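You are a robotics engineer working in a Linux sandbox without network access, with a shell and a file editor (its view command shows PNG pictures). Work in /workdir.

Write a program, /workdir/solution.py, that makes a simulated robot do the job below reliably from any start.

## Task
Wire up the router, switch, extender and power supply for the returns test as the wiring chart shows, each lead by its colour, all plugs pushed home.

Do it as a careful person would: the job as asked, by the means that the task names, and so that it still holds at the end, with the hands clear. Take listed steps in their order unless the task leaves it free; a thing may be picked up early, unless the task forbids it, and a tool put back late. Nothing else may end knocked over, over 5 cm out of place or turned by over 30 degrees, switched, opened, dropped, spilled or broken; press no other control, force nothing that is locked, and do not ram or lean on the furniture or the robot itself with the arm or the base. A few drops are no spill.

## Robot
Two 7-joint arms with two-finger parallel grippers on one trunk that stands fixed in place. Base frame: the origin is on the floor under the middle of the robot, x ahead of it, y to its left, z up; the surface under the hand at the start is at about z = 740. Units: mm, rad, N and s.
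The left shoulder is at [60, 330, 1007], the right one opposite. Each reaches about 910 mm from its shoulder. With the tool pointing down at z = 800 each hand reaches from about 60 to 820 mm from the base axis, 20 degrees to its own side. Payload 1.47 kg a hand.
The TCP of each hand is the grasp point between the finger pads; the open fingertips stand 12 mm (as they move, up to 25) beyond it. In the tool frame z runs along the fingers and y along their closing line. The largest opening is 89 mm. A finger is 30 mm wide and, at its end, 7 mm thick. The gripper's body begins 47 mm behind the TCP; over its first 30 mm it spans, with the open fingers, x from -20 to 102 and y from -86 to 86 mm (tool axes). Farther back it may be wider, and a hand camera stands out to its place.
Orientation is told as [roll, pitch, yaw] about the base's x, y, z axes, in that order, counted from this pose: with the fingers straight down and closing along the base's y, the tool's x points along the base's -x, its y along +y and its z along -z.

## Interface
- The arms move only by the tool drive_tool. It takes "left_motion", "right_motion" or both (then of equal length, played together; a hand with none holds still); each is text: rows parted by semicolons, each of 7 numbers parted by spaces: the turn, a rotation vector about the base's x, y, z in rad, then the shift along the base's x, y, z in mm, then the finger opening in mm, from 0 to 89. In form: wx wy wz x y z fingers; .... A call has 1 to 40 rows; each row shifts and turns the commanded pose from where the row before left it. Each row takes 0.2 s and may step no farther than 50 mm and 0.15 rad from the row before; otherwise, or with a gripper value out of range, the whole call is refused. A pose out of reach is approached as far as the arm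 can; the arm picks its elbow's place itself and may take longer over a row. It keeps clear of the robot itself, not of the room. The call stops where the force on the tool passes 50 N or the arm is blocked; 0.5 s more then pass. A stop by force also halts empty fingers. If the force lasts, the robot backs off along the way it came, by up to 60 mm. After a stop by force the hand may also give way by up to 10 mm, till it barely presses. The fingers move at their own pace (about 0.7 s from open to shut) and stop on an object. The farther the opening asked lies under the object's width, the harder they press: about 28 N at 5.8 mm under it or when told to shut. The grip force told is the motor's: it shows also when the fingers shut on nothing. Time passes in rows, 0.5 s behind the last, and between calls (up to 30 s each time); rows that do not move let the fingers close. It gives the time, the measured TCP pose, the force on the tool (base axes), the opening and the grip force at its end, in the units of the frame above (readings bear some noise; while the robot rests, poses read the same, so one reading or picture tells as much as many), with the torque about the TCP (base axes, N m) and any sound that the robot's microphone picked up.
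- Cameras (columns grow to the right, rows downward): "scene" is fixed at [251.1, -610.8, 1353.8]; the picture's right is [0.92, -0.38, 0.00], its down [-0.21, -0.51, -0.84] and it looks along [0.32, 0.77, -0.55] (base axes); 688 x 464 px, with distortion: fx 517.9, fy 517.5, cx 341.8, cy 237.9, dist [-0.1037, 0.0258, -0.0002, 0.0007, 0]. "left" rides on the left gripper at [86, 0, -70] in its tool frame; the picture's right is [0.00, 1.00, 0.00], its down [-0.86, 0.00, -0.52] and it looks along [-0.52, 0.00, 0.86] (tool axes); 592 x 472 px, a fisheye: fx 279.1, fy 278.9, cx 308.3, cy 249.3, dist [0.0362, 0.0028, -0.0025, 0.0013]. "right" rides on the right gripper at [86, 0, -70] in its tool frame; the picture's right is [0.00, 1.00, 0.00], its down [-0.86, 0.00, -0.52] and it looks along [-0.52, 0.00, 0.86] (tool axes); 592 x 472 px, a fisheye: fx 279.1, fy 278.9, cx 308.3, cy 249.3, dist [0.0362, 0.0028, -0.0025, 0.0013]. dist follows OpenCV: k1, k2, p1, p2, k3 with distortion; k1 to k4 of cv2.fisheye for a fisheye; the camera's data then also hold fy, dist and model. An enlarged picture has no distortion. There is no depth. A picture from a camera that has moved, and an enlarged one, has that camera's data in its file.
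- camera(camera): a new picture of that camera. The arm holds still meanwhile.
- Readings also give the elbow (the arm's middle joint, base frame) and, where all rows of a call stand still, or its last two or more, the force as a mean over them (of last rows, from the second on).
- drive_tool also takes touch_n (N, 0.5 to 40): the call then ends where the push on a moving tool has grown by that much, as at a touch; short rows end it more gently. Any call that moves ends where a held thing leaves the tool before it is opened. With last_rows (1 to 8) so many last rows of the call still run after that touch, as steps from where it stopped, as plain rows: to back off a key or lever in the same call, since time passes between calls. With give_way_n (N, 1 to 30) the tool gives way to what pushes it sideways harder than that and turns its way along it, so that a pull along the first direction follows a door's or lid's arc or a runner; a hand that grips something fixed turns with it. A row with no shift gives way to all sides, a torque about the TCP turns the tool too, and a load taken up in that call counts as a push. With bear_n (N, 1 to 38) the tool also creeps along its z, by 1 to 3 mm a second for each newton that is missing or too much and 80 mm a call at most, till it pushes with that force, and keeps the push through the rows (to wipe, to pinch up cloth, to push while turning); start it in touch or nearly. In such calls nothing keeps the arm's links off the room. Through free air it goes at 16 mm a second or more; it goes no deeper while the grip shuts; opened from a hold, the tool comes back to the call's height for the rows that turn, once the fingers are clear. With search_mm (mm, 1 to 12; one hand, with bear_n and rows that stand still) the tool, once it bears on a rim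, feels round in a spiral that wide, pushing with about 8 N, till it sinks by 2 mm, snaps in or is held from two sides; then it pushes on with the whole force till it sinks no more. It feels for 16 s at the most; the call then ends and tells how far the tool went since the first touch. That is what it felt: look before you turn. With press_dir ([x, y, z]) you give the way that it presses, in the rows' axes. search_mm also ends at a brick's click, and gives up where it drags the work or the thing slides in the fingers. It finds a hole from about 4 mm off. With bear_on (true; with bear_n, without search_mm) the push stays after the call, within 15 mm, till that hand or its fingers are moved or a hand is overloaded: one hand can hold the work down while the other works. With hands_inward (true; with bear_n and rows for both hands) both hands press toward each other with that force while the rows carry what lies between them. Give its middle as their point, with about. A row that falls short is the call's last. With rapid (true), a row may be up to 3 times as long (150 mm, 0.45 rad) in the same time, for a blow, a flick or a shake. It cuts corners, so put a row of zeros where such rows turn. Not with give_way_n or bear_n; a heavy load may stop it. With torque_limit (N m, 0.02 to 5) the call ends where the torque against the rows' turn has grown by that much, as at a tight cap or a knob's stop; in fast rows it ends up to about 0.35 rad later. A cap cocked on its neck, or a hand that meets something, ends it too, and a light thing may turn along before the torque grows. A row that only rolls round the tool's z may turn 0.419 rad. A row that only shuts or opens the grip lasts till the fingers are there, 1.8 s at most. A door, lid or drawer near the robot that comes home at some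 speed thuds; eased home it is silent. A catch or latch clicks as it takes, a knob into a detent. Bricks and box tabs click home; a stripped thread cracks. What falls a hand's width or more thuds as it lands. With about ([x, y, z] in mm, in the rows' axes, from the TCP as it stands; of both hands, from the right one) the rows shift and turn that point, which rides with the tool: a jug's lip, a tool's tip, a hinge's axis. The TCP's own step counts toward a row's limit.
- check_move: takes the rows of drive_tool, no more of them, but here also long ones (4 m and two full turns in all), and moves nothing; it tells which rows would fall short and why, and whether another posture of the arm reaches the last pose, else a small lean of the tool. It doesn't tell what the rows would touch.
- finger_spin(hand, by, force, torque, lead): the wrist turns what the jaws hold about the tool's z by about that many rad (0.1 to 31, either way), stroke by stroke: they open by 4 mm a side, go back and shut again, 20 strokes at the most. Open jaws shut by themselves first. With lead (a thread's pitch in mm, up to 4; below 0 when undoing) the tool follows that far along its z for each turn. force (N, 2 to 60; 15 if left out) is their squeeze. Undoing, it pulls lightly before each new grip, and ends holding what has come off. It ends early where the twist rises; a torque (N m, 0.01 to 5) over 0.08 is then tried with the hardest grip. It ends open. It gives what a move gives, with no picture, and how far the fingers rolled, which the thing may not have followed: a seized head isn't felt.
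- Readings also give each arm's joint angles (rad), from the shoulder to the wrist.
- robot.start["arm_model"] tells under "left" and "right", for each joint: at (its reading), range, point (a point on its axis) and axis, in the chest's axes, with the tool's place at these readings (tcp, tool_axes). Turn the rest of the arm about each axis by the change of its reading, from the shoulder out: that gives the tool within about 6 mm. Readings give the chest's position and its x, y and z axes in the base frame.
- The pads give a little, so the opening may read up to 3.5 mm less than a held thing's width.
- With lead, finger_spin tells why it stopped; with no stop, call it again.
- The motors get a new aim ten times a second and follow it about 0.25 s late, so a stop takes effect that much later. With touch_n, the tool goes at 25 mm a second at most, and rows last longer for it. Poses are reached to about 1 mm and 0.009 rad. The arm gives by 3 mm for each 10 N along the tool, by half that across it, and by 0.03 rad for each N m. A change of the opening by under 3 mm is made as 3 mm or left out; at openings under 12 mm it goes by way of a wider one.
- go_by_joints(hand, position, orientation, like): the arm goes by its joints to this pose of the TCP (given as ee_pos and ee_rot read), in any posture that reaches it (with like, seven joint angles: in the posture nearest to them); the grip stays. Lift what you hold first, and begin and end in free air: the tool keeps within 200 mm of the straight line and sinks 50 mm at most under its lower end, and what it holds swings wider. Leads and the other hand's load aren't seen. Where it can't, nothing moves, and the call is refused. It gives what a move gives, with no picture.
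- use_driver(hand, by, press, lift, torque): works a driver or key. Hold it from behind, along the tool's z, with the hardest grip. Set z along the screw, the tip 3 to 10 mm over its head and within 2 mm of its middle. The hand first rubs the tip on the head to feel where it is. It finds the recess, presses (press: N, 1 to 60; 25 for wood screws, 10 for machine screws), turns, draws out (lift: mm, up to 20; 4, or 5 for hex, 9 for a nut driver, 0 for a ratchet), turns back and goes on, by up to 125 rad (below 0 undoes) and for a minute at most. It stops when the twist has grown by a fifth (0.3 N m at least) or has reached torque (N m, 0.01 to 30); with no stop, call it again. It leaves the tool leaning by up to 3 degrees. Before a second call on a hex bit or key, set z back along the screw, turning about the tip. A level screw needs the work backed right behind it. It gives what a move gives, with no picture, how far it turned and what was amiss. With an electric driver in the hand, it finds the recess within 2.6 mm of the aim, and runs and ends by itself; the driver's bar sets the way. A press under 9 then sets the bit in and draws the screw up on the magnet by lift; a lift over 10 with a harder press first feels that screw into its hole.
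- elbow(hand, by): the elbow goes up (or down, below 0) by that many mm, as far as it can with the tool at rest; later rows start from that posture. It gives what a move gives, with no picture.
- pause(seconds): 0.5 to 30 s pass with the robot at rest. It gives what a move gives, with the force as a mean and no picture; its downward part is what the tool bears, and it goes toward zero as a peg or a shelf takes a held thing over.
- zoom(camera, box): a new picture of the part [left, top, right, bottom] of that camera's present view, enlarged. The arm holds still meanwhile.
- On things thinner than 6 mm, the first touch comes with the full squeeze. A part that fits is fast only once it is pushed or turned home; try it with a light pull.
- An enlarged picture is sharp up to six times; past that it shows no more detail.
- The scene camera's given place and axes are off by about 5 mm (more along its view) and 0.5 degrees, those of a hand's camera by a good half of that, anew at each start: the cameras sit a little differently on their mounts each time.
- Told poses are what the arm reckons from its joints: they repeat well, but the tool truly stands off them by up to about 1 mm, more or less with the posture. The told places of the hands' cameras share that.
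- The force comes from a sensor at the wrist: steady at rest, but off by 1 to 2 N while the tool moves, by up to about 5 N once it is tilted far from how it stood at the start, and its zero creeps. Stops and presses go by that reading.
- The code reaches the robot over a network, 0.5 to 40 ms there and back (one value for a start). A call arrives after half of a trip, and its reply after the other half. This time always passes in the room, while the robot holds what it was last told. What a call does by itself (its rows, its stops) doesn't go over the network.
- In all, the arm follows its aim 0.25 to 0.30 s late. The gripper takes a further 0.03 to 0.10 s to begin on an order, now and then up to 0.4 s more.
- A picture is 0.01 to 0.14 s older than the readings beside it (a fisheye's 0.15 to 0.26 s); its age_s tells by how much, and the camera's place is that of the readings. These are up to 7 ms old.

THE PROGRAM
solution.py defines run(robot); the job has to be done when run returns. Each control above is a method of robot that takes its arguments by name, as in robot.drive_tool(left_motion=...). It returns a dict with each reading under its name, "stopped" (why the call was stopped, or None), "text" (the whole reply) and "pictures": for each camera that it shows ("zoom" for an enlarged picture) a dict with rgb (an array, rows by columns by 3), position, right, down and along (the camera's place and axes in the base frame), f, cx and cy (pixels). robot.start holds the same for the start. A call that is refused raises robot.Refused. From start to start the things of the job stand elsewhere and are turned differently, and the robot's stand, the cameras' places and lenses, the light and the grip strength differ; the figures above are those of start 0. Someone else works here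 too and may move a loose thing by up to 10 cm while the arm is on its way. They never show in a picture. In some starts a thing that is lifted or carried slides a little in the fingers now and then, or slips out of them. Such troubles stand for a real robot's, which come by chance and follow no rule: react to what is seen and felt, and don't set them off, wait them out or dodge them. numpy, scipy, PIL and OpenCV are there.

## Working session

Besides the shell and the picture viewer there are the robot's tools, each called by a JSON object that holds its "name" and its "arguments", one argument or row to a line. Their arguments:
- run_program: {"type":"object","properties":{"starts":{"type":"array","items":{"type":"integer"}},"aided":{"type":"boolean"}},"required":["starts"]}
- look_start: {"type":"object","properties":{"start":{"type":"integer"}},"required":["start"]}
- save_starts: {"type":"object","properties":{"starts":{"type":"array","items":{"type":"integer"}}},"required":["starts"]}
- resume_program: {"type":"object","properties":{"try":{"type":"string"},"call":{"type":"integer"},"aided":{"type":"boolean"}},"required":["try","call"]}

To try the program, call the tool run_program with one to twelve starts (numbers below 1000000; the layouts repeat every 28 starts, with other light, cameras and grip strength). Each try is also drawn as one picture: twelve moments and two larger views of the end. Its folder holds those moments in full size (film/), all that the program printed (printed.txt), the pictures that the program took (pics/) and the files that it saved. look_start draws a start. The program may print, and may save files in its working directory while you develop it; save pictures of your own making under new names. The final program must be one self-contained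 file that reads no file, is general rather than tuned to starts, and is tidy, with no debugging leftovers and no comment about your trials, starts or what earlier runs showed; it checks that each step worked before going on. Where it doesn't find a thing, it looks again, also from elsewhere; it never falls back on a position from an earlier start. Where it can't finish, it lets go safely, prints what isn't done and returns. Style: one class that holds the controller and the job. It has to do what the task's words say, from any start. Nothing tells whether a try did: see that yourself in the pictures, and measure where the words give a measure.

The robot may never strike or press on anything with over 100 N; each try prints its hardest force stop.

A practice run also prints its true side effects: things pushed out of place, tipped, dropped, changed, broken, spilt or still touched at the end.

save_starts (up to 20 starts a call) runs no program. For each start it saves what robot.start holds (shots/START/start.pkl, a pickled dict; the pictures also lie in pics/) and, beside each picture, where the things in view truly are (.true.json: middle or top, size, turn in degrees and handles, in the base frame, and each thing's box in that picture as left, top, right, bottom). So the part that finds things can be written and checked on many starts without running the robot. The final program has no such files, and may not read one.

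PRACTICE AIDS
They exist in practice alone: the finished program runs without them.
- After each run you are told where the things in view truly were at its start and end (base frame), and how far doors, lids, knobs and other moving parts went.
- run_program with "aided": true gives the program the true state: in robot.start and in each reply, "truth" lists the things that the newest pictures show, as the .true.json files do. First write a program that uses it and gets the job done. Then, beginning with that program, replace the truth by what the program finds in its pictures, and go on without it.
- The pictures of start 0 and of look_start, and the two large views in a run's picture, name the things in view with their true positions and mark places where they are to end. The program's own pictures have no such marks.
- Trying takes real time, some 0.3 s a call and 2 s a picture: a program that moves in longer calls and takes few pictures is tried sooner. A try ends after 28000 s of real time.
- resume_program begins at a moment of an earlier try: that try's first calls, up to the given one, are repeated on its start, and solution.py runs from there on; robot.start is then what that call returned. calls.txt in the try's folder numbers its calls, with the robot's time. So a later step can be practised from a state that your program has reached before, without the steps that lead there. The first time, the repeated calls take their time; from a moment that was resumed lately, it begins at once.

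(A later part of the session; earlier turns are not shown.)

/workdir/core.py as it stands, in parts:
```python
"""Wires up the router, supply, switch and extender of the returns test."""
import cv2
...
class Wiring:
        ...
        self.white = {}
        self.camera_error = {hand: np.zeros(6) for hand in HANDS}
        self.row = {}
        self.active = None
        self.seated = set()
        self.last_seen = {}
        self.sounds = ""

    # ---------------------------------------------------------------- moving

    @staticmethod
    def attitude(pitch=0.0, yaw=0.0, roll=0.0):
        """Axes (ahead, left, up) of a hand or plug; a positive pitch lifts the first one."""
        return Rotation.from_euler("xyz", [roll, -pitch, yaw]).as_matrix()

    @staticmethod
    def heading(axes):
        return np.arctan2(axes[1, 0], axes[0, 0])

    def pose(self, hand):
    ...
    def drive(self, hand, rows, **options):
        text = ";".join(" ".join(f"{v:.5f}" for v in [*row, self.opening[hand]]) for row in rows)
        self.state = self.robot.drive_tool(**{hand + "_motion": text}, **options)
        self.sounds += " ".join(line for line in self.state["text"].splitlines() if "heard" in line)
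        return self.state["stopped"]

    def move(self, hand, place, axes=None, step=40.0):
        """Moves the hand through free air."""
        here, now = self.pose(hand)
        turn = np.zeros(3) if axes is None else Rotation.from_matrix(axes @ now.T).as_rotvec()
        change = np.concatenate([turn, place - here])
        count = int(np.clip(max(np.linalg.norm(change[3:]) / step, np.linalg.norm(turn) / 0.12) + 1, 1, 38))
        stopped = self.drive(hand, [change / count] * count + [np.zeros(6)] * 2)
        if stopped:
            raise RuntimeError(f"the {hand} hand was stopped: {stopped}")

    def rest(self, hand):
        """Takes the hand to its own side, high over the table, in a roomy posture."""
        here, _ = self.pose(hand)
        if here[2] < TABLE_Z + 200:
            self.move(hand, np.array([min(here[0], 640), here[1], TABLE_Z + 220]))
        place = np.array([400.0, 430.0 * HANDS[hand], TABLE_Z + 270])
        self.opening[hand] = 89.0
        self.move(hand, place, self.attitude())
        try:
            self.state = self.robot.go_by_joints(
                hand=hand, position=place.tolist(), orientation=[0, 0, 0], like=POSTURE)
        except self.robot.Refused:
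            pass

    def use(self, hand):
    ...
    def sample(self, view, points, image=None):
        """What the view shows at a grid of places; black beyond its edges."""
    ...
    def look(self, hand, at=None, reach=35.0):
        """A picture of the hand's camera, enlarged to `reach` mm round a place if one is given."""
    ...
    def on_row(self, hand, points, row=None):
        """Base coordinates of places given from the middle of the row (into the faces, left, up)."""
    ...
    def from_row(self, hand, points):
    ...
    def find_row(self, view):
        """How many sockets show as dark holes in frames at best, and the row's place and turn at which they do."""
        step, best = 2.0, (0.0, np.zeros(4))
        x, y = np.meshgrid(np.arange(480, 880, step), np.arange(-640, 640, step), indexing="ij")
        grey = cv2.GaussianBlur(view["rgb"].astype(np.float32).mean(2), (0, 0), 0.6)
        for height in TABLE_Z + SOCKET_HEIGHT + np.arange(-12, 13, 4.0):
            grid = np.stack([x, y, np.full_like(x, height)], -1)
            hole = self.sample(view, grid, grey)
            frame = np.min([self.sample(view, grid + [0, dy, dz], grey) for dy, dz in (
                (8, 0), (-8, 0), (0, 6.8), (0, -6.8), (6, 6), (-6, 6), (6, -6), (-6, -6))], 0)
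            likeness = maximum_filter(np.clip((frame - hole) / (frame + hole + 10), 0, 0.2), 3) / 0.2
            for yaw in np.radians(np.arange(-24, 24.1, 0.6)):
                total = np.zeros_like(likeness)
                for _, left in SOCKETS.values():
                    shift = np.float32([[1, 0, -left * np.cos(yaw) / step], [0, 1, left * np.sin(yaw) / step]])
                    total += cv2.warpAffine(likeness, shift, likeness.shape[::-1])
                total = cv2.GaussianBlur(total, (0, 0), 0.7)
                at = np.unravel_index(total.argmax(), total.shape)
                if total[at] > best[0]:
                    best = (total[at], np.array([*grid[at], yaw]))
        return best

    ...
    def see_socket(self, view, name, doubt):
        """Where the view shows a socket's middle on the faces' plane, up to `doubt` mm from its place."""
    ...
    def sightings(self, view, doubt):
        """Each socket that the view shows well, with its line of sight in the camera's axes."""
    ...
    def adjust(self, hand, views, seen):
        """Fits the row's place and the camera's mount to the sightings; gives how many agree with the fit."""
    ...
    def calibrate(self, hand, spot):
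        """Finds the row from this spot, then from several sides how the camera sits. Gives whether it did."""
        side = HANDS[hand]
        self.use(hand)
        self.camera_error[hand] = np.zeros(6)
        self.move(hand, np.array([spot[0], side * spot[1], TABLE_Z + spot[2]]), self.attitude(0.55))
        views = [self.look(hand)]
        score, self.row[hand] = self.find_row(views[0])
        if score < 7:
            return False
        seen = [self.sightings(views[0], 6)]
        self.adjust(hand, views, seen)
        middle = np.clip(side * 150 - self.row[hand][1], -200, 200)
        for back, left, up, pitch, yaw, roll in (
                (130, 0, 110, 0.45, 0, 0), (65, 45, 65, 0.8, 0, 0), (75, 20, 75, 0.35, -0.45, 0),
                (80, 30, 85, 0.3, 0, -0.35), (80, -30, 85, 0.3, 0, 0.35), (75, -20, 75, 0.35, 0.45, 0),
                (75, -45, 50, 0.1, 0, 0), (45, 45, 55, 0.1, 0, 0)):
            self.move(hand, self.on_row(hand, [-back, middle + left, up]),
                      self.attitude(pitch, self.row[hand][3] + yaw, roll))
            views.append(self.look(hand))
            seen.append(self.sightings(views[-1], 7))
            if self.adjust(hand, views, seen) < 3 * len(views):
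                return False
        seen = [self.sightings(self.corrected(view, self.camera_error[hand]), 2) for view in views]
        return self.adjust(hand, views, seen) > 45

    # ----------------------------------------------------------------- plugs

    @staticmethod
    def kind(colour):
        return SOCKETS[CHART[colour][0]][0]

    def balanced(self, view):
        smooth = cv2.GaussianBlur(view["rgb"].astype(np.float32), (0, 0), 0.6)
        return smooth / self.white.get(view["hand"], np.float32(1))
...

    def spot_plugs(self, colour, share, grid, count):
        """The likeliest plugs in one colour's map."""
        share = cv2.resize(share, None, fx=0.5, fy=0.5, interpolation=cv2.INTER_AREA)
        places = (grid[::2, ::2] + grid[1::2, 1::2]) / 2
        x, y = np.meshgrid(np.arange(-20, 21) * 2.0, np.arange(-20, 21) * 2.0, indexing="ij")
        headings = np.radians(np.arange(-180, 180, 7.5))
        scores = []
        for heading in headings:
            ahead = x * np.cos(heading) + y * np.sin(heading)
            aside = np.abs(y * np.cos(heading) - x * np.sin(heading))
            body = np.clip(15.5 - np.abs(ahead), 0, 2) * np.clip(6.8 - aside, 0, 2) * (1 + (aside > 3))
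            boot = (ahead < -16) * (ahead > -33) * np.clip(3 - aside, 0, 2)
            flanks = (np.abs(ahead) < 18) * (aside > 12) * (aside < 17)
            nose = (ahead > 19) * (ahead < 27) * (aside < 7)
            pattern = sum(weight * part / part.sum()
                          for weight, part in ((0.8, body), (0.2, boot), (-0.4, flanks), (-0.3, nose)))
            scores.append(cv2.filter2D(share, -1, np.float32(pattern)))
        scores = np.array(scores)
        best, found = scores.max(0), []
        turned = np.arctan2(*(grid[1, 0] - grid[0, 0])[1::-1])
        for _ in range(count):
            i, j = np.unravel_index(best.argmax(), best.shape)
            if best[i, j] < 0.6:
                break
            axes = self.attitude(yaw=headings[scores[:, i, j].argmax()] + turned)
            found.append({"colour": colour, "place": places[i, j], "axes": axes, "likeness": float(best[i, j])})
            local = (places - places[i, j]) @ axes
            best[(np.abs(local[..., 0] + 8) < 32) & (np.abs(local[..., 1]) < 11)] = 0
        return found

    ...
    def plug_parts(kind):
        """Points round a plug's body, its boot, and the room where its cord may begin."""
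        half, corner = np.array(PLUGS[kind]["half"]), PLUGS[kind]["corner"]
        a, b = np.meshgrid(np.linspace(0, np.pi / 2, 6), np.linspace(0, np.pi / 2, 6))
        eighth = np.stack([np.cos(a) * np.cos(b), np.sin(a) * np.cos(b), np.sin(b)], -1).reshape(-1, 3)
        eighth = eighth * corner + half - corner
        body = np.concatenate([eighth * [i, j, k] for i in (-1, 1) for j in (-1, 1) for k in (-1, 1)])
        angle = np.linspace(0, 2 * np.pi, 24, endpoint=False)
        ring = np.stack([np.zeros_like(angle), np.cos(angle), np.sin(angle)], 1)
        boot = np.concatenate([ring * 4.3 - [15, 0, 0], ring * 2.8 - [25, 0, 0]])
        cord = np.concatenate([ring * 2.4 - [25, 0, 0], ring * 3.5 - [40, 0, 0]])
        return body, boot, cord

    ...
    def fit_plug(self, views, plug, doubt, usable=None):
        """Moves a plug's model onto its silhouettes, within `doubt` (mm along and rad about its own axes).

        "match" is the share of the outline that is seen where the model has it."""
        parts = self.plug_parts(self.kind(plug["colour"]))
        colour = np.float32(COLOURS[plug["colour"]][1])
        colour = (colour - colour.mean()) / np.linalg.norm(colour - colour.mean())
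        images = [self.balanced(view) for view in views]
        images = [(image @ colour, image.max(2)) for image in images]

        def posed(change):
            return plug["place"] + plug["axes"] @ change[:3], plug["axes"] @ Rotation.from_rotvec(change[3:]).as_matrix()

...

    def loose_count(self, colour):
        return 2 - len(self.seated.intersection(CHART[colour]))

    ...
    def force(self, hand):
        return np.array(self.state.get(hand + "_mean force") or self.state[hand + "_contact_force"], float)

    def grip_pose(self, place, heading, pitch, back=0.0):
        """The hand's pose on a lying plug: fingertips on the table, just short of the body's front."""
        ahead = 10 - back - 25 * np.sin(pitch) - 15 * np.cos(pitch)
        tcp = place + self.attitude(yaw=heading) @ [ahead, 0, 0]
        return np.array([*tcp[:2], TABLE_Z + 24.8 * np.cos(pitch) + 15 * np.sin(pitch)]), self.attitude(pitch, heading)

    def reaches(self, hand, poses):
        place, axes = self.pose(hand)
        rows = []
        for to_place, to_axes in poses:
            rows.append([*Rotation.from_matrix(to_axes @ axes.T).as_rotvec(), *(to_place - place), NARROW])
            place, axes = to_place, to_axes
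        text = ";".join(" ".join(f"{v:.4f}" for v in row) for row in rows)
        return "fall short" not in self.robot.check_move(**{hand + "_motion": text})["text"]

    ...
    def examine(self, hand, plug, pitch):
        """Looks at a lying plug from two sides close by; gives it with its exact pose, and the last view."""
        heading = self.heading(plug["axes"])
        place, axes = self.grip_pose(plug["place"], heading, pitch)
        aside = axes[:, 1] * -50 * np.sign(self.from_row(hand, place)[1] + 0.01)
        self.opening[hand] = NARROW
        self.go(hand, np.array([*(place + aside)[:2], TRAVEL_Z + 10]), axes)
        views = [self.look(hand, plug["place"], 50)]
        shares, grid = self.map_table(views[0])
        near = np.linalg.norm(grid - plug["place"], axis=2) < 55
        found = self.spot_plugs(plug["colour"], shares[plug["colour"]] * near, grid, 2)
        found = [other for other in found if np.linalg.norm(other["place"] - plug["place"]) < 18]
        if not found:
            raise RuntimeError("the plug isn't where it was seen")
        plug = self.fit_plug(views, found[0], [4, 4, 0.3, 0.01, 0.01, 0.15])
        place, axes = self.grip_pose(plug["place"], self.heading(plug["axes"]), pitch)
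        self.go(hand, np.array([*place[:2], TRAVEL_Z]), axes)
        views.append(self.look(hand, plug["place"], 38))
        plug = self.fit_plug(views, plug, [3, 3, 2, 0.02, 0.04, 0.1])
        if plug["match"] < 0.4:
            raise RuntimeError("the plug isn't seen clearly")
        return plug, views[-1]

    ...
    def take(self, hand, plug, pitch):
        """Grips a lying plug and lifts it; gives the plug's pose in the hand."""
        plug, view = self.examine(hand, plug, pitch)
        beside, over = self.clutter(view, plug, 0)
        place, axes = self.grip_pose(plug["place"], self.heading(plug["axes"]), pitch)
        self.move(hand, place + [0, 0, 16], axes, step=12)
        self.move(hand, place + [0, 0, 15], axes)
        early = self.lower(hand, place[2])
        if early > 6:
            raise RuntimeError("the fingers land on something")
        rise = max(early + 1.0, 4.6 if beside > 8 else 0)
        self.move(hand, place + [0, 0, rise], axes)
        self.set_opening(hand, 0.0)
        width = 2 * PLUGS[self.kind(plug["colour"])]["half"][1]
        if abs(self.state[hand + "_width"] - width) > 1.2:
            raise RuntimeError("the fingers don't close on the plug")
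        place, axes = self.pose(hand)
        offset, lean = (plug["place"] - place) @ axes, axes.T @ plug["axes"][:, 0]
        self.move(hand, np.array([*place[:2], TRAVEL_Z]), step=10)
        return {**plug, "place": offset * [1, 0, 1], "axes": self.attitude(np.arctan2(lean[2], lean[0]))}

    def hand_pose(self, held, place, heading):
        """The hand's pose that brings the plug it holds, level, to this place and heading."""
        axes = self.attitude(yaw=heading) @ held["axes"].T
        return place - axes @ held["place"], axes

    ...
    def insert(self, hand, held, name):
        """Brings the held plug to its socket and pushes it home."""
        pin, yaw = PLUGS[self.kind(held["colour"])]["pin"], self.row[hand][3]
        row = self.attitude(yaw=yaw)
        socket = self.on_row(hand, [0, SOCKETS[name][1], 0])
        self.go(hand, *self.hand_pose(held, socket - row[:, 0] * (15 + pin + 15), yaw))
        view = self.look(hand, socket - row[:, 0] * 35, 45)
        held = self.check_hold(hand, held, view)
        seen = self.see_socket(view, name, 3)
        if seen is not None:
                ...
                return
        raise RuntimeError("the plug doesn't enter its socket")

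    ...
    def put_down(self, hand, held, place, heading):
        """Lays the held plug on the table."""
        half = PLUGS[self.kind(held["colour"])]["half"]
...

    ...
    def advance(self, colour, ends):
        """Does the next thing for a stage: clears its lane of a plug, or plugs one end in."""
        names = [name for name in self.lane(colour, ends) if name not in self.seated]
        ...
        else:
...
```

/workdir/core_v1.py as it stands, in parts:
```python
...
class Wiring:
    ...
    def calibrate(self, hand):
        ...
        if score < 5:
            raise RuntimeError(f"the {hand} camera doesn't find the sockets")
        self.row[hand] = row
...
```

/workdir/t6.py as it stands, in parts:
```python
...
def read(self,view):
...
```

```bash
cd /workdir && python3 - <<'EOF'
s=open('core.py').read()

# ---------- header
a=s.index('"""Wires up'); b=s.index('    # ---------------------------------------------------------------- moving')
s='''"""Wires up the router, supply, switch and extender of the returns test as the wiring chart shows.

Each hand's camera finds the row of sockets and is calibrated on it, and the chart is read. Then the plugs are
found by colour and outline, taken from above and pushed in by feel, one at a time; at the end all are inspected.
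Places "from the row" are in mm into the devices' faces, to the left and up, from the middle of the row of sockets.
"""
from collections import Counter

import cv2
import numpy as np
from scipy.ndimage import map_coordinates, maximum_filter
from scipy.spatial.transform import Rotation

HANDS = {"left": 1, "right": -1}
POSTURE = [-1.7, 0.94, 2.17, 2.16, -0.73, 1.62, -2.46]
TABLE_Z = 740.0
TRAVEL_Z = TABLE_Z + 78
SOCKET_HEIGHT = 26.0
NARROW = 24.0
TRIES = 12

# Where a hand looks for the sockets from: ahead, to its own side and over the table.
LOOKOUTS = ((470, 0, 205), (470, 150, 195), (540, -90, 195), (380, 40, 230))
# The sockets along the devices' faces: kind and mm to the left of the middle of the row.
SOCKETS = {
    "router WAN": ("net", 289.0), "router LAN": ("net", 244.0), "router POWER": ("power", 199.0),
    "supply A": ("power", 129.0), "supply B": ("power", 84.0), "supply C": ("power", 39.0),
    "switch POWER": ("power", -27.0), "switch UPLINK": ("net", -67.0), "switch 1": ("net", -105.0),
    "switch 2": ("net", -141.0), "switch 3": ("net", -177.0),
    "extender LAN": ("net", -242.0), "extender POWER": ("power", -290.0),
}
# The chart draws the row at this scale, this high over the real one.
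CHART_SCALE, CHART_HEIGHT = 0.66, 126.0
# Each colour's range of hue in degrees, and its typical red, green and blue.
COLOURS = {
    "red": ((-15, 13), (1, .2, .18)), "orange": ((15, 38), (1, .53, .17)),
    "yellow": ((40, 70), (1, .86, .17)), "green": ((110, 160), (.33, 1, .5)),
    "blue": ((205, 240), (.25, .5, 1)),
}
TABLE_COLOUR = (1.01, 1.03, 0.955)
# A plug's body (half sizes and corner radius) and the length of its pin.
PLUGS = {
    "power": {"half": (15.05, 6.3, 6.3), "corner": 3.8, "pin": 10.0},
    "net": {"half": (15.05, 7.55, 6.6), "corner": 2.2, "pin": 13.0},
}
# How far behind their usual place the fingers may take a plug: to plug it in, and only to draw it clear.
FIRM_GRIPS, DRAWING_GRIPS = (0, -3, 5), (12, 19, -12, -20)


class Wiring:
    def __init__(self, robot):
        self.robot = robot
        self.state = robot.start
        self.active = None
        self.opening = {hand: 89.0 for hand in HANDS}
        self.sounds = set()
        self.mount = {}
        self.camera_error = {hand: np.zeros(6) for hand in HANDS}
        self.white = {}
        self.row = {}
        self.chart = {}
        self.seated = {}
        self.last_seen = {}
        self.grips_tried = []
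        self.tries = Counter()
        self.clearings = Counter()

'''+s[b:]

s=s.replace('''        self.sounds += " ".join(line for line in self.state["text"].splitlines() if "heard" in line)
''','''        heard = " ".join(line for line in self.state["text"].splitlines() if "heard" in line)
        self.sounds.update(sound for sound in ("snap", "pop") if sound in heard)
''')
s=s.replace('def move(self, hand, place, axes=None, step=40.0):','def move(self, hand, place, axes=None, step=40.0, **options):')
s=s.replace('[np.zeros(6)] * 2)\n        if stopped','[np.zeros(6)] * 2, **options)\n        if stopped')
s=s.replace('''            self.state = self.robot.go_by_joints(
                hand=hand, position=place.tolist(), orientation=[0, 0, 0], like=POSTURE)
        except self.robot.Refused:
            pass
''','''            self.state = self.robot.go_by_joints(
                hand=hand, position=place.tolist(), orientation=[0, 0, 0], like=POSTURE)
        except self.robot.Refused:
            print(f"the {hand} arm keeps its present posture")
''')
s=s.replace('''        seen = [self.sightings(views[0], 6)]
        self.adjust(hand, views, seen)
''','''        seen = [self.sightings(views[0], 6)]
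        self.adjust(hand, views, seen)
        self.set_white(views[0])
''')

a=s.index('    # ----------------------------------------------------------------- plugs'); b=s.index('    def spot_plugs')
s=s[:a]+'''    # --------------------------------------------------------------- colours

    def set_white(self, view):
        """Takes the camera's colour cast from the grey table."""
        x, y = np.meshgrid(np.arange(-200.0, -20, 2), np.arange(-280.0, 280, 2))
        grid = self.on_row(view["hand"], np.stack([x, y, np.full_like(x, -SOCKET_HEIGHT)], -1))
        table = self.sample(view, grid).reshape(-1, 3)
        white = np.median(table[table.min(1) > 15], 0)
        self.white[view["hand"]] = np.float32(white / white.mean() / TABLE_COLOUR)

    def balanced(self, view):
        return cv2.GaussianBlur(view["rgb"].astype(np.float32), (0, 0), 0.6) / self.white[view["hand"]]

    @staticmethod
    def colour_shares(image):
        """For each lead, how surely each pixel has its colour, from 0 to 1."""
        hue, saturation, value = cv2.split(cv2.cvtColor(image, cv2.COLOR_RGB2HSV))
        vivid = np.clip((saturation * value / (value + 8) - 0.25) / 0.2, 0, 1)
        return {colour: vivid * ((hue - low) % 360 <= high - low) for colour, ((low, high), _) in COLOURS.items()}

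    def read_chart(self, hand, left):
        """Reads each lead's sockets, from left to right, off the chart behind the row. Gives whether it did."""
        self.use(hand)
        self.move(hand, self.on_row(hand, [-60, left, 225]), self.attitude(1.0, self.row[hand][3]))
        view = self.look(hand)
        self.rest(hand)
        columns = CHART_SCALE * np.array([offset for _, offset in SOCKETS.values()])
        x, y, yaw = (values.reshape(-1, 1) for values in np.meshgrid(
            np.arange(180, 340, 7.0), np.arange(-170, 170, 2.5), np.radians(np.arange(-14, 15, 2))))
        x, y = x - columns * np.sin(yaw), y + columns * np.cos(yaw)
        grid = self.on_row(hand, np.stack([x, y, np.full_like(x, CHART_HEIGHT)], -1)).reshape(15, -1, 3)
        lines = {colour: self.sample(view, grid.transpose(1, 0, 2), cv2.GaussianBlur(share, (0, 0), 1)).T.reshape(x.shape)
                 for colour, share in self.colour_shares(self.balanced(view)).items()}
        best = sum(lines.values()).sum(1).argmax()
        chart = {colour: [name for name, share in zip(SOCKETS, shares[best]) if share > 0.4]
                 for colour, shares in lines.items()}
        if any(len(names) != 2 or SOCKETS[names[0]][0] != SOCKETS[names[1]][0] for names in chart.values()):
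            return False
        self.chart = chart
        return True

    # ----------------------------------------------------------------- plugs

    def kind(self, colour):
        return SOCKETS[self.chart[colour][0]][0]

    def shape(self, colour):
        return PLUGS[self.kind(colour)]

    def loose_count(self, colour):
        return sum(name not in self.seated for name in self.chart[colour])

    def map_table(self, view):
        """Each lead's colour on a 1 mm map of the table before the row, without seated plugs; and the map's places."""
        hand, level = view["hand"], 6.4 - SOCKET_HEIGHT
        camera = self.from_row(hand, view["position"])
        x, y = np.meshgrid(np.arange(-400.0, 10), np.arange(-400.0, 400), indexing="ij")
        grid = self.on_row(hand, np.stack([x, y, np.full_like(x, level)], -1))
        near = np.abs(y - camera[1]) < 240
        shares = self.colour_shares(self.sample(view, grid, self.balanced(view)) * near[..., None])
        for colour, names in self.chart.items():
            for name in self.seated.keys() & names:
                body = self.plug_parts(colour)[0] * 1.15 + [-15, SOCKETS[name][1], 0]
                shadow = body + (camera - body) * ((level - body[:, 2]) / (camera[2] - body[:, 2]))[:, None]
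                cv2.fillConvexPoly(shares[colour], cv2.convexHull(np.int32(shadow[:, 1::-1] + 400)), 0)
        return shares, grid

'''+s[b:]
s=s.replace('''    @staticmethod
    def plug_parts(kind):''','''    def plug_parts(self, colour):''')
s=s.replace('np.array(PLUGS[kind]["half"]), PLUGS[kind]["corner"]','np.array(self.shape(colour)["half"]), self.shape(colour)["corner"]')
s=s.replace('self.plug_parts(self.kind(plug["colour"]))','self.plug_parts(plug["colour"])')
a=s.index('    def loose_count(self, colour):\n        return 2 -')
s=s[:a]+open('/dev/stdin').read() if False else s[:a]
open('head.py','w').write(s)
EOF
cat > rest.py <<'EOF'
    def survey(self, left):
        """Looks down on the table at this part of the row; gives the colour maps, their places and the loose plugs."""
        left = np.clip(left, -250, 250)
        side = self.on_row(self.active, [-150, left, 0])[1]
        hand = self.active if abs(side) < 80 else "left" if side > 0 else "right"
        self.use(hand)
        self.opening[hand] = NARROW
        self.go(hand, self.on_row(hand, [-140, left, 165]), self.attitude(yaw=self.row[hand][3]))
        shares, grid = self.map_table(self.look(hand))
        plugs = {colour: self.spot_plugs(colour, shares[colour], grid, self.loose_count(colour)) for colour in shares}
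        for colour, found in plugs.items():
            sure = [self.from_row(hand, plug["place"])[1] for plug in found if plug["likeness"] > 0.85]
            if sure:
                self.last_seen[colour] = np.mean(sure)
        return shares, grid, plugs

    # ---------------------------------------------------------------- taking

    def go(self, hand, place, axes):
        """Moves the hand to a place, keeping over the plugs and devices; on a long carry it stops if the cord pulls."""
        here, _ = self.pose(hand)
        guard = {"touch_n": 15} if self.opening[hand] == 0 and np.linalg.norm(place - here) > 200 else {}
        if here[2] < TRAVEL_Z - 5:
            self.lift(hand)
        self.move(hand, np.array([*place[:2], max(place[2], TRAVEL_Z)]), axes, step=30, **guard)
        if place[2] < TRAVEL_Z:
            self.move(hand, place, axes, step=12)

    def lift(self, hand):
        here, _ = self.pose(hand)
        self.move(hand, np.array([*here[:2], max(here[2], TRAVEL_Z)]), step=10)

    def lower(self, hand, height):
        """Lowers the hand gently till it touches something; gives how far over `height` it stopped."""
        coarse = max(self.pose(hand)[0][2] - height - 10, 0)
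        count = min(int(coarse / 2) + 1, 24)
        self.drive(hand, [[0, 0, 0, 0, 0, -coarse / count]] * count + [[0, 0, 0, 0, 0, -1]] * 14, touch_n=3)
        return self.pose(hand)[0][2] - height

    def drag(self, hand, shift):
        """Slides the hand along, but no farther than it goes easily."""
        self.drive(hand, [[0, 0, 0, *shift / 12]] * 12, touch_n=7)

    def set_opening(self, hand, opening):
        self.opening[hand] = opening
        self.drive(hand, [np.zeros(6)] * 3)

    def holds(self, hand):
        return self.opening[hand] == 0 and self.state[hand + "_width"] > 3

    def force(self, hand):
        return np.array(self.state.get(hand + "_mean force") or self.state[hand + "_contact_force"], float)

    def grip_pose(self, place, heading, pitch, back=0.0):
        """The hand's pose on a lying plug: fingertips on the table, just short of the body's front."""
        ahead = 10 - back - 25 * np.sin(pitch) - 15 * np.cos(pitch)
        tcp = place + self.attitude(yaw=heading) @ [ahead, 0, 0]
        return np.array([*tcp[:2], TABLE_Z + 24.8 * np.cos(pitch) + 15 * np.sin(pitch)]), self.attitude(pitch, heading)

    def reaches(self, hand, poses):
        place, axes = self.pose(hand)
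        rows = []
        for to_place, to_axes in poses:
            rows.append([*Rotation.from_matrix(to_axes @ axes.T).as_rotvec(), *(to_place - place), NARROW])
            place, axes = to_place, to_axes
        text = ";".join(" ".join(f"{v:.4f}" for v in row) for row in rows)
        return "fall short" not in self.robot.check_move(**{hand + "_motion": text})["text"]

    def choose_grip(self, plug, goal, turn=0.0):
        """A hand, and its least pitch, that can take the plug and bring it to the goal, pointing at the row.

        With a turn of pi the hand takes the plug from the front and swings it round outward."""
        for pitch in (0.0,) if turn else (0.0, 0.1, 0.2, 0.3, 0.4):
            options = []
            for hand, side in HANDS.items():
                last = self.row[hand][3] + 0.92 * turn * side
                poses = [self.grip_pose(plug["place"], self.heading(plug["axes"]) + turn, pitch),
                         self.grip_pose(goal, last, pitch)]
                shoulder = [60, 330 * side, 1007]
                stretch = max(np.linalg.norm(place + 247 * axes[:, 2] - shoulder) for place, axes in poses)
                if stretch < 705 and side * self.heading(poses[0][1]) > (-0.2 if turn else -1.3):
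                    grip = {"hand": hand, "pitch": pitch, "turn": turn, "last_heading": last - turn}
                    options.append((stretch - 25 * (hand == self.active), grip, poses))
            for _, grip, poses in sorted(options, key=lambda option: option[0]):
                self.use(grip["hand"])
                way = [(place + [0, 0, rise], axes) for place, axes in poses for rise in (55, 0, 55)]
                if self.reaches(grip["hand"], way):
                    return grip
        return None

    def examine(self, grip, plug):
        """Looks at a lying plug from two sides close by; gives it with its exact pose, and the last view."""
        hand = grip["hand"]

        def hover(aside, up):
            place, axes = self.grip_pose(plug["place"], self.heading(plug["axes"]) + grip["turn"], grip["pitch"])
            self.go(hand, np.array([*(place + aside * axes[:, 1])[:2], TRAVEL_Z + up]), axes)

        self.opening[hand] = NARROW
        hover(-50 if self.from_row(hand, plug["place"])[1] > 0 else 50, 10)
        views = [self.look(hand, plug["place"], 50)]
        shares, grid = self.map_table(views[0])
        near = np.linalg.norm(grid - plug["place"], axis=2) < 55
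        found = [other for other in self.spot_plugs(plug["colour"], shares[plug["colour"]] * near, grid, 2)
                 if np.linalg.norm(other["place"] - plug["place"]) < 18 and other["axes"][:, 0] @ plug["axes"][:, 0] > 0.7]
        if not found:
            raise RuntimeError("the plug isn't where it was seen")
        plug = self.fit_plug(views, found[0], [4, 4, 0.3, 0.01, 0.01, 0.15])
        hover(0, 0)
        views.append(self.look(hand, plug["place"], 38))
        plug = self.fit_plug(views, plug, [3, 3, 2, 0.02, 0.04, 0.1])
        if plug["match"] < 0.4:
            raise RuntimeError("the plug isn't seen clearly")
        return plug, views[-1]

    def finger_place(self, view, plug, heading):
        """How far back to take a plug so that the least is in the way, and whether a cord lies beside it there."""
        half = self.shape(plug["colour"])["half"]
        ahead, aside = np.meshgrid(np.arange(-45.0, 36), np.arange(-32.0, 33))
        grid = plug["place"] + np.stack([ahead, aside, np.zeros_like(ahead)], -1) @ self.attitude(yaw=heading).T
        image = self.balanced(view)
        low, top = (self.colour_shares(self.sample(view, grid + [0, 0, up], image)) for up in (-3, half[2]))
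        flanks = (np.abs(aside) > half[1] + 2.5) & (np.abs(aside) < 21)
        cords = sum(low.values()) * flanks
        plugs = sum(cv2.morphologyEx(share, cv2.MORPH_OPEN, np.ones((9, 9))) for share in low.values()) * flanks
        cover = sum(share for colour, share in top.items() if colour != plug["colour"]) * (np.abs(aside) < 5)
        places = self.from_row(view["hand"], grid)
        fixed = places[..., 0] > -1
        for name in self.seated:
            fixed |= (places[..., 0] > -42) & (np.abs(places[..., 1] - SOCKETS[name][1]) < 7)
        hindrance = 0.01 * cords + 0.5 * plugs + cover * (np.abs(ahead) < 15) + 2 * fixed * (np.abs(aside) < 25)
        failed = [back for place, back in self.grips_tried if np.linalg.norm(place - plug["place"]) < 8]
        costs = {back: hindrance[np.abs(ahead + 5 + back) < 17].sum() + 0.2 * abs(back)
                 + 8 * (back in DRAWING_GRIPS) + 25 * failed.count(back) + 6 * len(failed) * (back in FIRM_GRIPS)
                 for back in FIRM_GRIPS + DRAWING_GRIPS}
        back = min(costs, key=costs.get)
        self.grips_tried.append((plug["place"], back))
        return back, cords[np.abs(ahead + 5 + back) < 18].sum() > 8

    def in_hand(self, grip, plug):
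        """The pose of a plug in the fingers that have just closed on it."""
        place, axes = self.pose(grip["hand"])
        offset, lean = (plug["place"] - place) @ axes, plug["axes"][:, 0] @ axes
        return {**plug, "place": offset * [1, 0, 1],
                "axes": self.attitude(np.arctan2(lean[2], abs(lean[0])), grip["turn"])}

    def take(self, grip, plug):
        """Grips a lying plug and lifts it; gives its pose in the hand. A hemmed-in plug is only drawn clear."""
        hand = grip["hand"]
        plug, view = self.examine(grip, plug)
        heading = self.heading(plug["axes"]) + grip["turn"]
        back, cord_beside = self.finger_place(view, plug, heading)
        place, axes = self.grip_pose(plug["place"], heading, grip["pitch"], back)
        self.move(hand, place + [0, 0, 40], axes, step=12)
        self.move(hand, place + [0, 0, 39], axes)
        early = self.lower(hand, place[2])
        if early > 8:
            raise RuntimeError("the fingers land on something")
        self.move(hand, place + [0, 0, max(early + 1.0, 4.6 * cord_beside)], axes)
        self.set_opening(hand, 0.0)
        if not self.holds(hand):
            raise RuntimeError("the fingers close on nothing")
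        if back in DRAWING_GRIPS or abs(self.state[hand + "_width"] - 2 * self.shape(plug["colour"])["half"][1]) > 1.2:
            self.drag(hand, self.attitude(yaw=heading) @ [45 if back < -5 else -45, 0, 3])
            self.set_opening(hand, NARROW)
            raise RuntimeError("the plug had to be drawn clear first")
        held = self.in_hand(grip, plug)
        self.lift(hand)
        return held

    def hand_pose(self, held, place, heading):
        """The hand's pose that brings the plug it holds, level, to this place and heading."""
        axes = self.attitude(yaw=heading) @ held["axes"].T
        return place - axes @ held["place"], axes

    def put_down(self, grip, held, place):
        """Lays the held plug on the table."""
        hand, height = grip["hand"], TABLE_Z + self.shape(held["colour"])["half"][2]
        place, axes = self.hand_pose(held, np.array([*place[:2], height]), grip["last_heading"])
        self.go(hand, place + [0, 0, 20], axes)
        self.lower(hand, place[2])
        self.move(hand, self.pose(hand)[0] + [0, 0, 1])
        self.set_opening(hand, NARROW)
        self.lift(hand)

    def let_go(self):
        """Lays down what the hand may hold, away from the faces, and lifts the hand clear."""
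        hand = self.active
        if self.holds(hand):
            ahead = self.from_row(hand, self.pose(hand)[0])[0]
            self.drag(hand, self.attitude(yaw=self.row[hand][3])[:, 0] * min(-95 - ahead, -1))
            self.lower(hand, TABLE_Z + 25)
        self.set_opening(hand, NARROW)
        self.lift(hand)

    # -------------------------------------------------------------- plugging

    def check_hold(self, hand, held, view):
        """The plug's pose in the hand as the view shows it, unless it has slid."""
        place, axes = self.pose(hand)
        plug = {**held, "place": place + axes @ held["place"], "axes": axes @ held["axes"]}
        half = self.shape(held["colour"])["half"]

        def free_of_pads(points):
            return (np.abs(points[:, 1]) < half[1] - 1.8) | ((held["place"] + points @ held["axes"].T)[:, 0] > 16)

        seen = self.fit_plug([view], plug, [2, 1, 0.1, 0.002, 0.01, 0.005], free_of_pads)
        if not self.holds(hand) or seen["match"] < 0.55 or np.linalg.norm(seen["place"] - plug["place"]) > 4:
            raise RuntimeError("the plug has slid in the fingers")
        return {**seen, "place": (seen["place"] - place) @ axes, "axes": axes.T @ seen["axes"]}

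    def push(self, hand, held, socket):
        """Pushes the held plug straight in till it snaps or resists, then eases off; gives how deep its pin went."""
        pin = self.shape(held["colour"])["pin"]
        row = self.attitude(yaw=self.row[hand][3])
        idle, given = self.force(hand), np.zeros(2)

        def depth():
            place, axes = self.pose(hand)
            return (place + axes @ held["place"] - socket) @ row[:, 0] + 15 + pin

        def step(shift):
            self.drive(hand, [[0, 0, 0, *(row @ shift)], np.zeros(6)])
            return (self.force(hand) - idle) @ row

        self.sounds.discard("snap")
        self.drive(hand, [[0, 0, 0, *row[:, 0] * 1.2]] * max(int((pin - depth() + 2) / 1.2), 1), touch_n=9)
        force = (self.force(hand) - idle) @ row
        for _ in range(14):
            if "snap" in self.sounds or -force[0] > (13 if depth() < 2 else 32) or depth() > pin + 4:
                break
            yielding = np.clip(force[1:] / 5, -0.7, 0.7)
            given += yielding
            force = step([2.2, *yielding])
        deepest = depth()
        for _ in range(5):
            if -force[0] < 2:
                break
            force = step([force[0] / 2.9, *-given])
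            given *= 0
        return deepest

    def insert(self, hand, held, name):
        """Brings the held plug to its socket, pushes it in and lets it go."""
        pin, yaw = self.shape(held["colour"])["pin"], self.row[hand][3]
        row = self.attitude(yaw=yaw)
        socket = self.on_row(hand, [0, SOCKETS[name][1], 0])
        self.go(hand, *self.hand_pose(held, socket - row[:, 0] * (15 + pin + 15), yaw))
        view = self.look(hand, socket - row[:, 0] * 35, 45)
        held = self.check_hold(hand, held, view)
        seen = self.see_socket(view, name, 3)
        if seen is not None:
            line = (seen - view["position"]) / np.linalg.norm(seen - view["position"])
            socket = seen + line * ((socket - seen) @ line)
        for aim in ((0, 0), (0, 1.6), (0, -1.6), (1.6, 0), (-1.6, 0)):
            for _ in range(2):
                self.move(hand, *self.hand_pose(held, socket + row @ [-15 - pin - 3, *aim], yaw), step=6)
            if self.push(hand, held, socket) > 2.5 or "snap" in self.sounds:
                self.set_opening(hand, NARROW)
                self.lift(hand)
                return
        raise RuntimeError("the plug doesn't enter its socket")

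    def plug_in_socket(self, hand, colour, name):
        """The plug that is seen in this socket, with its "gap" from home, or None."""
        home, axes = self.on_row(hand, [-15, SOCKETS[name][1], 0]), self.attitude(yaw=self.row[hand][3])
        view = self.look(hand, home, 38)
        plug = max((self.fit_plug([view], {"colour": colour, "place": home - out * axes[:, 0], "axes": axes},
                                  [4, 1, 0.05, 0.01, 0.005, 0.02]) for out in (0, 5, 10)), key=lambda fit: fit["match"])
        gap, left, _ = (home - plug["place"]) @ axes
        return {**plug, "gap": gap} if plug["match"] > 0.55 and abs(left) < 3 and -4 < gap < 14 else None

    def press_home(self, grip, plug, name):
        """Takes a plug that stands in its socket and pushes it in all the way."""
        hand, above = grip["hand"], self.pose(grip["hand"])
        place, axes = self.grip_pose(plug["place"], self.row[hand][3], grip["pitch"])
        self.go(hand, place + [0, 0, SOCKET_HEIGHT - 6], axes)
        self.move(hand, place + [0, 0, SOCKET_HEIGHT - 6], axes)
        self.set_opening(hand, 0.0)
        if self.holds(hand):
            self.push(hand, self.in_hand(grip, plug), self.on_row(hand, [0, SOCKETS[name][1], 0]))
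        self.set_opening(hand, NARROW)
        self.go(hand, *above)

    def confirm(self, grip, colour, name, largest_gap):
        """Looks at a socket from above, presses its plug if it stands out, and notes it as seated once it is home."""
        hand = grip["hand"]
        self.seated.pop(name, None)
        for _ in range(4):
            plug = self.plug_in_socket(hand, colour, name)
            if plug is None:
                break
            if plug["gap"] < largest_gap:
                self.seated[name] = {"grip": grip, "colour": colour, "gap": plug["gap"], "pose": self.pose(hand)}
                return
            self.press_home(grip, plug, name)
            largest_gap = 3.0
        raise RuntimeError(f"the {colour} plug isn't home in {name}")

    def inspect(self):
        """Looks at every seated plug again from where it was first seen at home."""
        order = sorted(self.seated, key=lambda name: (self.seated[name]["grip"]["hand"] != self.active, SOCKETS[name][1]))
        for name in order:
            seat = self.seated[name]
            hand = seat["grip"]["hand"]
            self.use(hand)
            self.opening[hand] = NARROW
            self.go(hand, *seat["pose"])
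            self.confirm(seat["grip"], seat["colour"], name, seat["gap"] + 1.2)
        self.sounds.discard("pop")

    # ---------------------------------------------------------------- the job

    def lefts(self, colour):
        return [SOCKETS[name][1] for name in self.chart[colour]]

    def is_long(self, colour):
        return np.ptp(self.lefts(colour)) > 200

    def open_stages(self):
        """The work to come as (colour, ends plugged in): from left to right, long leads finished last."""
        colours = sorted(self.chart, key=lambda colour: -self.lefts(colour)[0])
        stages = ([(colour, 1 if self.is_long(colour) else 2) for colour in colours]
                  + [(colour, 2) for colour in reversed(colours) if self.is_long(colour)])
        return [(colour, ends) for colour, ends in stages
                if self.tries[colour, ends] < TRIES and not self.seated.keys() >= set(self.chart[colour][:ends])]

    def in_lane(self, places, colour, ends, margin=0.0):
        """Whether plugs at these places from the row would be covered or hemmed in by this stage's lead."""
        ahead, left, lefts = places[..., 0] + margin, places[..., 1], self.lefts(colour)[:ends]
        wide = margin + np.where(ahead > -70, 38, 22)
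        return (ahead > (-185 if ends == 2 else -140)) & (left < lefts[0] + wide) & (left > lefts[-1] - wide)

    def set_aside(self, plug, shares, grid, stage, wanted):
        """Lays a plug, pointing at the row, on a clear spot near `wanted`. Gives whether a hand could."""
        colour = plug["colour"]
        places, now = self.from_row(self.active, grid), self.from_row(self.active, plug["place"])
        ahead, left = places[..., 0], places[..., 1]
        taken = sum(shares.values()) - shares[colour] * (np.abs(left - now[1]) < 20)
        barred = (ahead > -85) | (ahead < -235) | (np.abs(left) > 290)
        for other, ends in {stage, *self.open_stages()}:
            if (other != colour or ends == 1) and (not self.is_long(other) or (other, ends) == stage):
                barred |= self.in_lane(places, other, ends, 12)
        for name in self.seated.keys() & self.chart[colour]:
            barred |= np.abs(left - SOCKETS[name][1]) > max(abs(wanted[1] - SOCKETS[name][1]), 40) + 10
        cost = (np.linalg.norm(places - wanted, axis=2) + 500 * barred
                + 0.3 * cv2.boxFilter(np.float32(taken), -1, (46, 60), normalize=False))
        goal = grid[np.unravel_index(cost.argmin(), cost.shape)]
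        grip = self.choose_grip(plug, goal) or self.choose_grip(plug, goal, np.pi)
        if grip:
            self.put_down(grip, self.take(grip, plug), goal)
        return grip is not None

    def find_plugs(self, colour, sight):
        """The survey that shows a lead's loose plugs best; looks elsewhere if this one doesn't show them well."""
        for left in (self.last_seen.get(colour, 0), 200, -200, 0):
            plugs = sight[2][colour]
            if len(plugs) == self.loose_count(colour) and min(plug["likeness"] for plug in plugs) > 0.85:
                break
            sight = max(sight, self.survey(left), key=lambda seen: sum(plug["likeness"] ** 4 for plug in seen[2][colour]))
        if not sight[2][colour]:
            raise RuntimeError(f"no loose {colour} plug is to be seen")
        return sight

    def clear_lane(self, stage, sight):
        """Sets aside one plug that this stage's lead would cover. Gives whether it moved one."""
        shares, grid, plugs = sight
        colour, ends = stage
        others = [plug for other, found in plugs.items() for plug in found if other != colour]
        if ends == 1 and len(plugs[colour]) == 2:
            second = min(plugs[colour], key=lambda plug: plug["place"][1])
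            if self.from_row(self.active, second["place"])[0] > -70:
                others.append(second)
        for plug in others:
            place = self.from_row(self.active, plug["place"])
            if plug["likeness"] > 0.8 and self.in_lane(place, *stage) and self.clearings[stage, plug["colour"]] < 4:
                self.clearings[stage, plug["colour"]] += 1
                if self.set_aside(plug, shares, grid, stage, place):
                    return True
        return False

    def advance(self, stage):
        """Does the next thing for a stage: clears its lane of a plug, or plugs one end in."""
        colour, ends = stage
        lane = np.mean(self.lefts(colour)[:ends])
        sight = self.survey((lane + self.last_seen.get(colour, lane)) / 2 + (0, 0, 0, 45, -45)[self.tries[stage] % 5])
        if self.clear_lane(stage, sight):
            return
        shares, grid, plugs = self.find_plugs(colour, sight)
        names = [name for name in self.chart[colour][:ends] if name not in self.seated]
        own = sorted(plugs[colour], key=lambda plug: -plug["place"][1])
        right_first = len(names) == 2 and np.mean([self.from_row(self.active, plug["place"])[1] for plug in own]) > lane
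        plug, name = (own[-1], names[-1]) if right_first else (own[0], names[0])
        grip = self.choose_grip(plug, self.on_row(self.active, [-10, SOCKETS[name][1], 0]))
        if grip:
            self.insert(grip["hand"], self.take(grip, plug), name)
            self.confirm(grip, colour, name, 3.0 if "snap" in self.sounds else -np.inf)
            return
        place = self.from_row(self.active, plug["place"])
        halfway = (place + [-120, SOCKETS[name][1], place[2]]) / 2
        if not any(self.set_aside(plug, shares, grid, stage, wanted) for wanted in (halfway, place)):
            raise RuntimeError(f"no hand reaches the {colour} plug")

    def prepare(self):
        """Finds the sockets with both hands' cameras and reads the chart."""
        for hand in HANDS:
            self.rest(hand)
        for hand in reversed(HANDS):
            if not any(self.calibrate(hand, spot) for spot in LOOKOUTS):
                raise RuntimeError(f"the {hand} camera doesn't find the sockets")
        if not any(self.read_chart(hand, left) for hand in HANDS for left in (0, 70, -70)):
            raise RuntimeError("the wiring chart can't be read")

    def wire_up(self):
        """Works through the stages; inspects the plugs when one was heard to pop out, and at the end."""
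        for _ in range(6 * TRIES):
            stages = self.open_stages()
            try:
                if stages and "pop" not in self.sounds:
                    self.advance(stages[0])
                else:
                    self.inspect()
                    if not stages:
                        return
            except (RuntimeError, self.robot.Refused) as trouble:
                print(f"Trying again: {trouble}.")
                self.let_go()
            if stages:
                self.tries[stages[0]] += 1

    def work(self):
        try:
            self.prepare()
            self.wire_up()
        except (RuntimeError, self.robot.Refused) as trouble:
            print(f"Giving up: {trouble}.")
        missing = [f"{colour} into {name}" for colour, names in self.chart.items() for name in names
                   if name not in self.seated]
        if missing or not self.chart:
            print("Not done:", ", ".join(missing) or "no lead is plugged in")
        else:
            print("All plugs are home.")
        try:
            self.use(None)
        except (RuntimeError, self.robot.Refused) as trouble:
            print(f"The hand can't go to rest: {trouble}.")


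def run(robot):
    Wiring(robot).work()
EOF
cat head.py rest.py > core.py; rm head.py rest.py; grep -n "CHART\b\|PLUGS\[" core.py; python3 -m pyflakes core.py 2>&1 | head; awk 'length>120' core.py
```

```text
361:        return PLUGS[self.kind(colour)]
python3.13: No module named pyflakes
        lines = {colour: self.sample(view, grid.transpose(1, 0, 2), cv2.GaussianBlur(share, (0, 0), 1)).T.reshape(x.shape)
            return plug["place"] + plug["axes"] @ change[:3], plug["axes"] @ Rotation.from_rotvec(change[3:]).as_matrix()
                 if np.linalg.norm(other["place"] - plug["place"]) < 18 and other["axes"][:, 0] @ plug["axes"][:, 0] > 0.7]
        order = sorted(self.seated, key=lambda name: (self.seated[name]["grip"]["hand"] != self.active, SOCKETS[name][1]))
            sight = max(sight, self.survey(left), key=lambda seen: sum(plug["likeness"] ** 4 for plug in seen[2][colour]))
```

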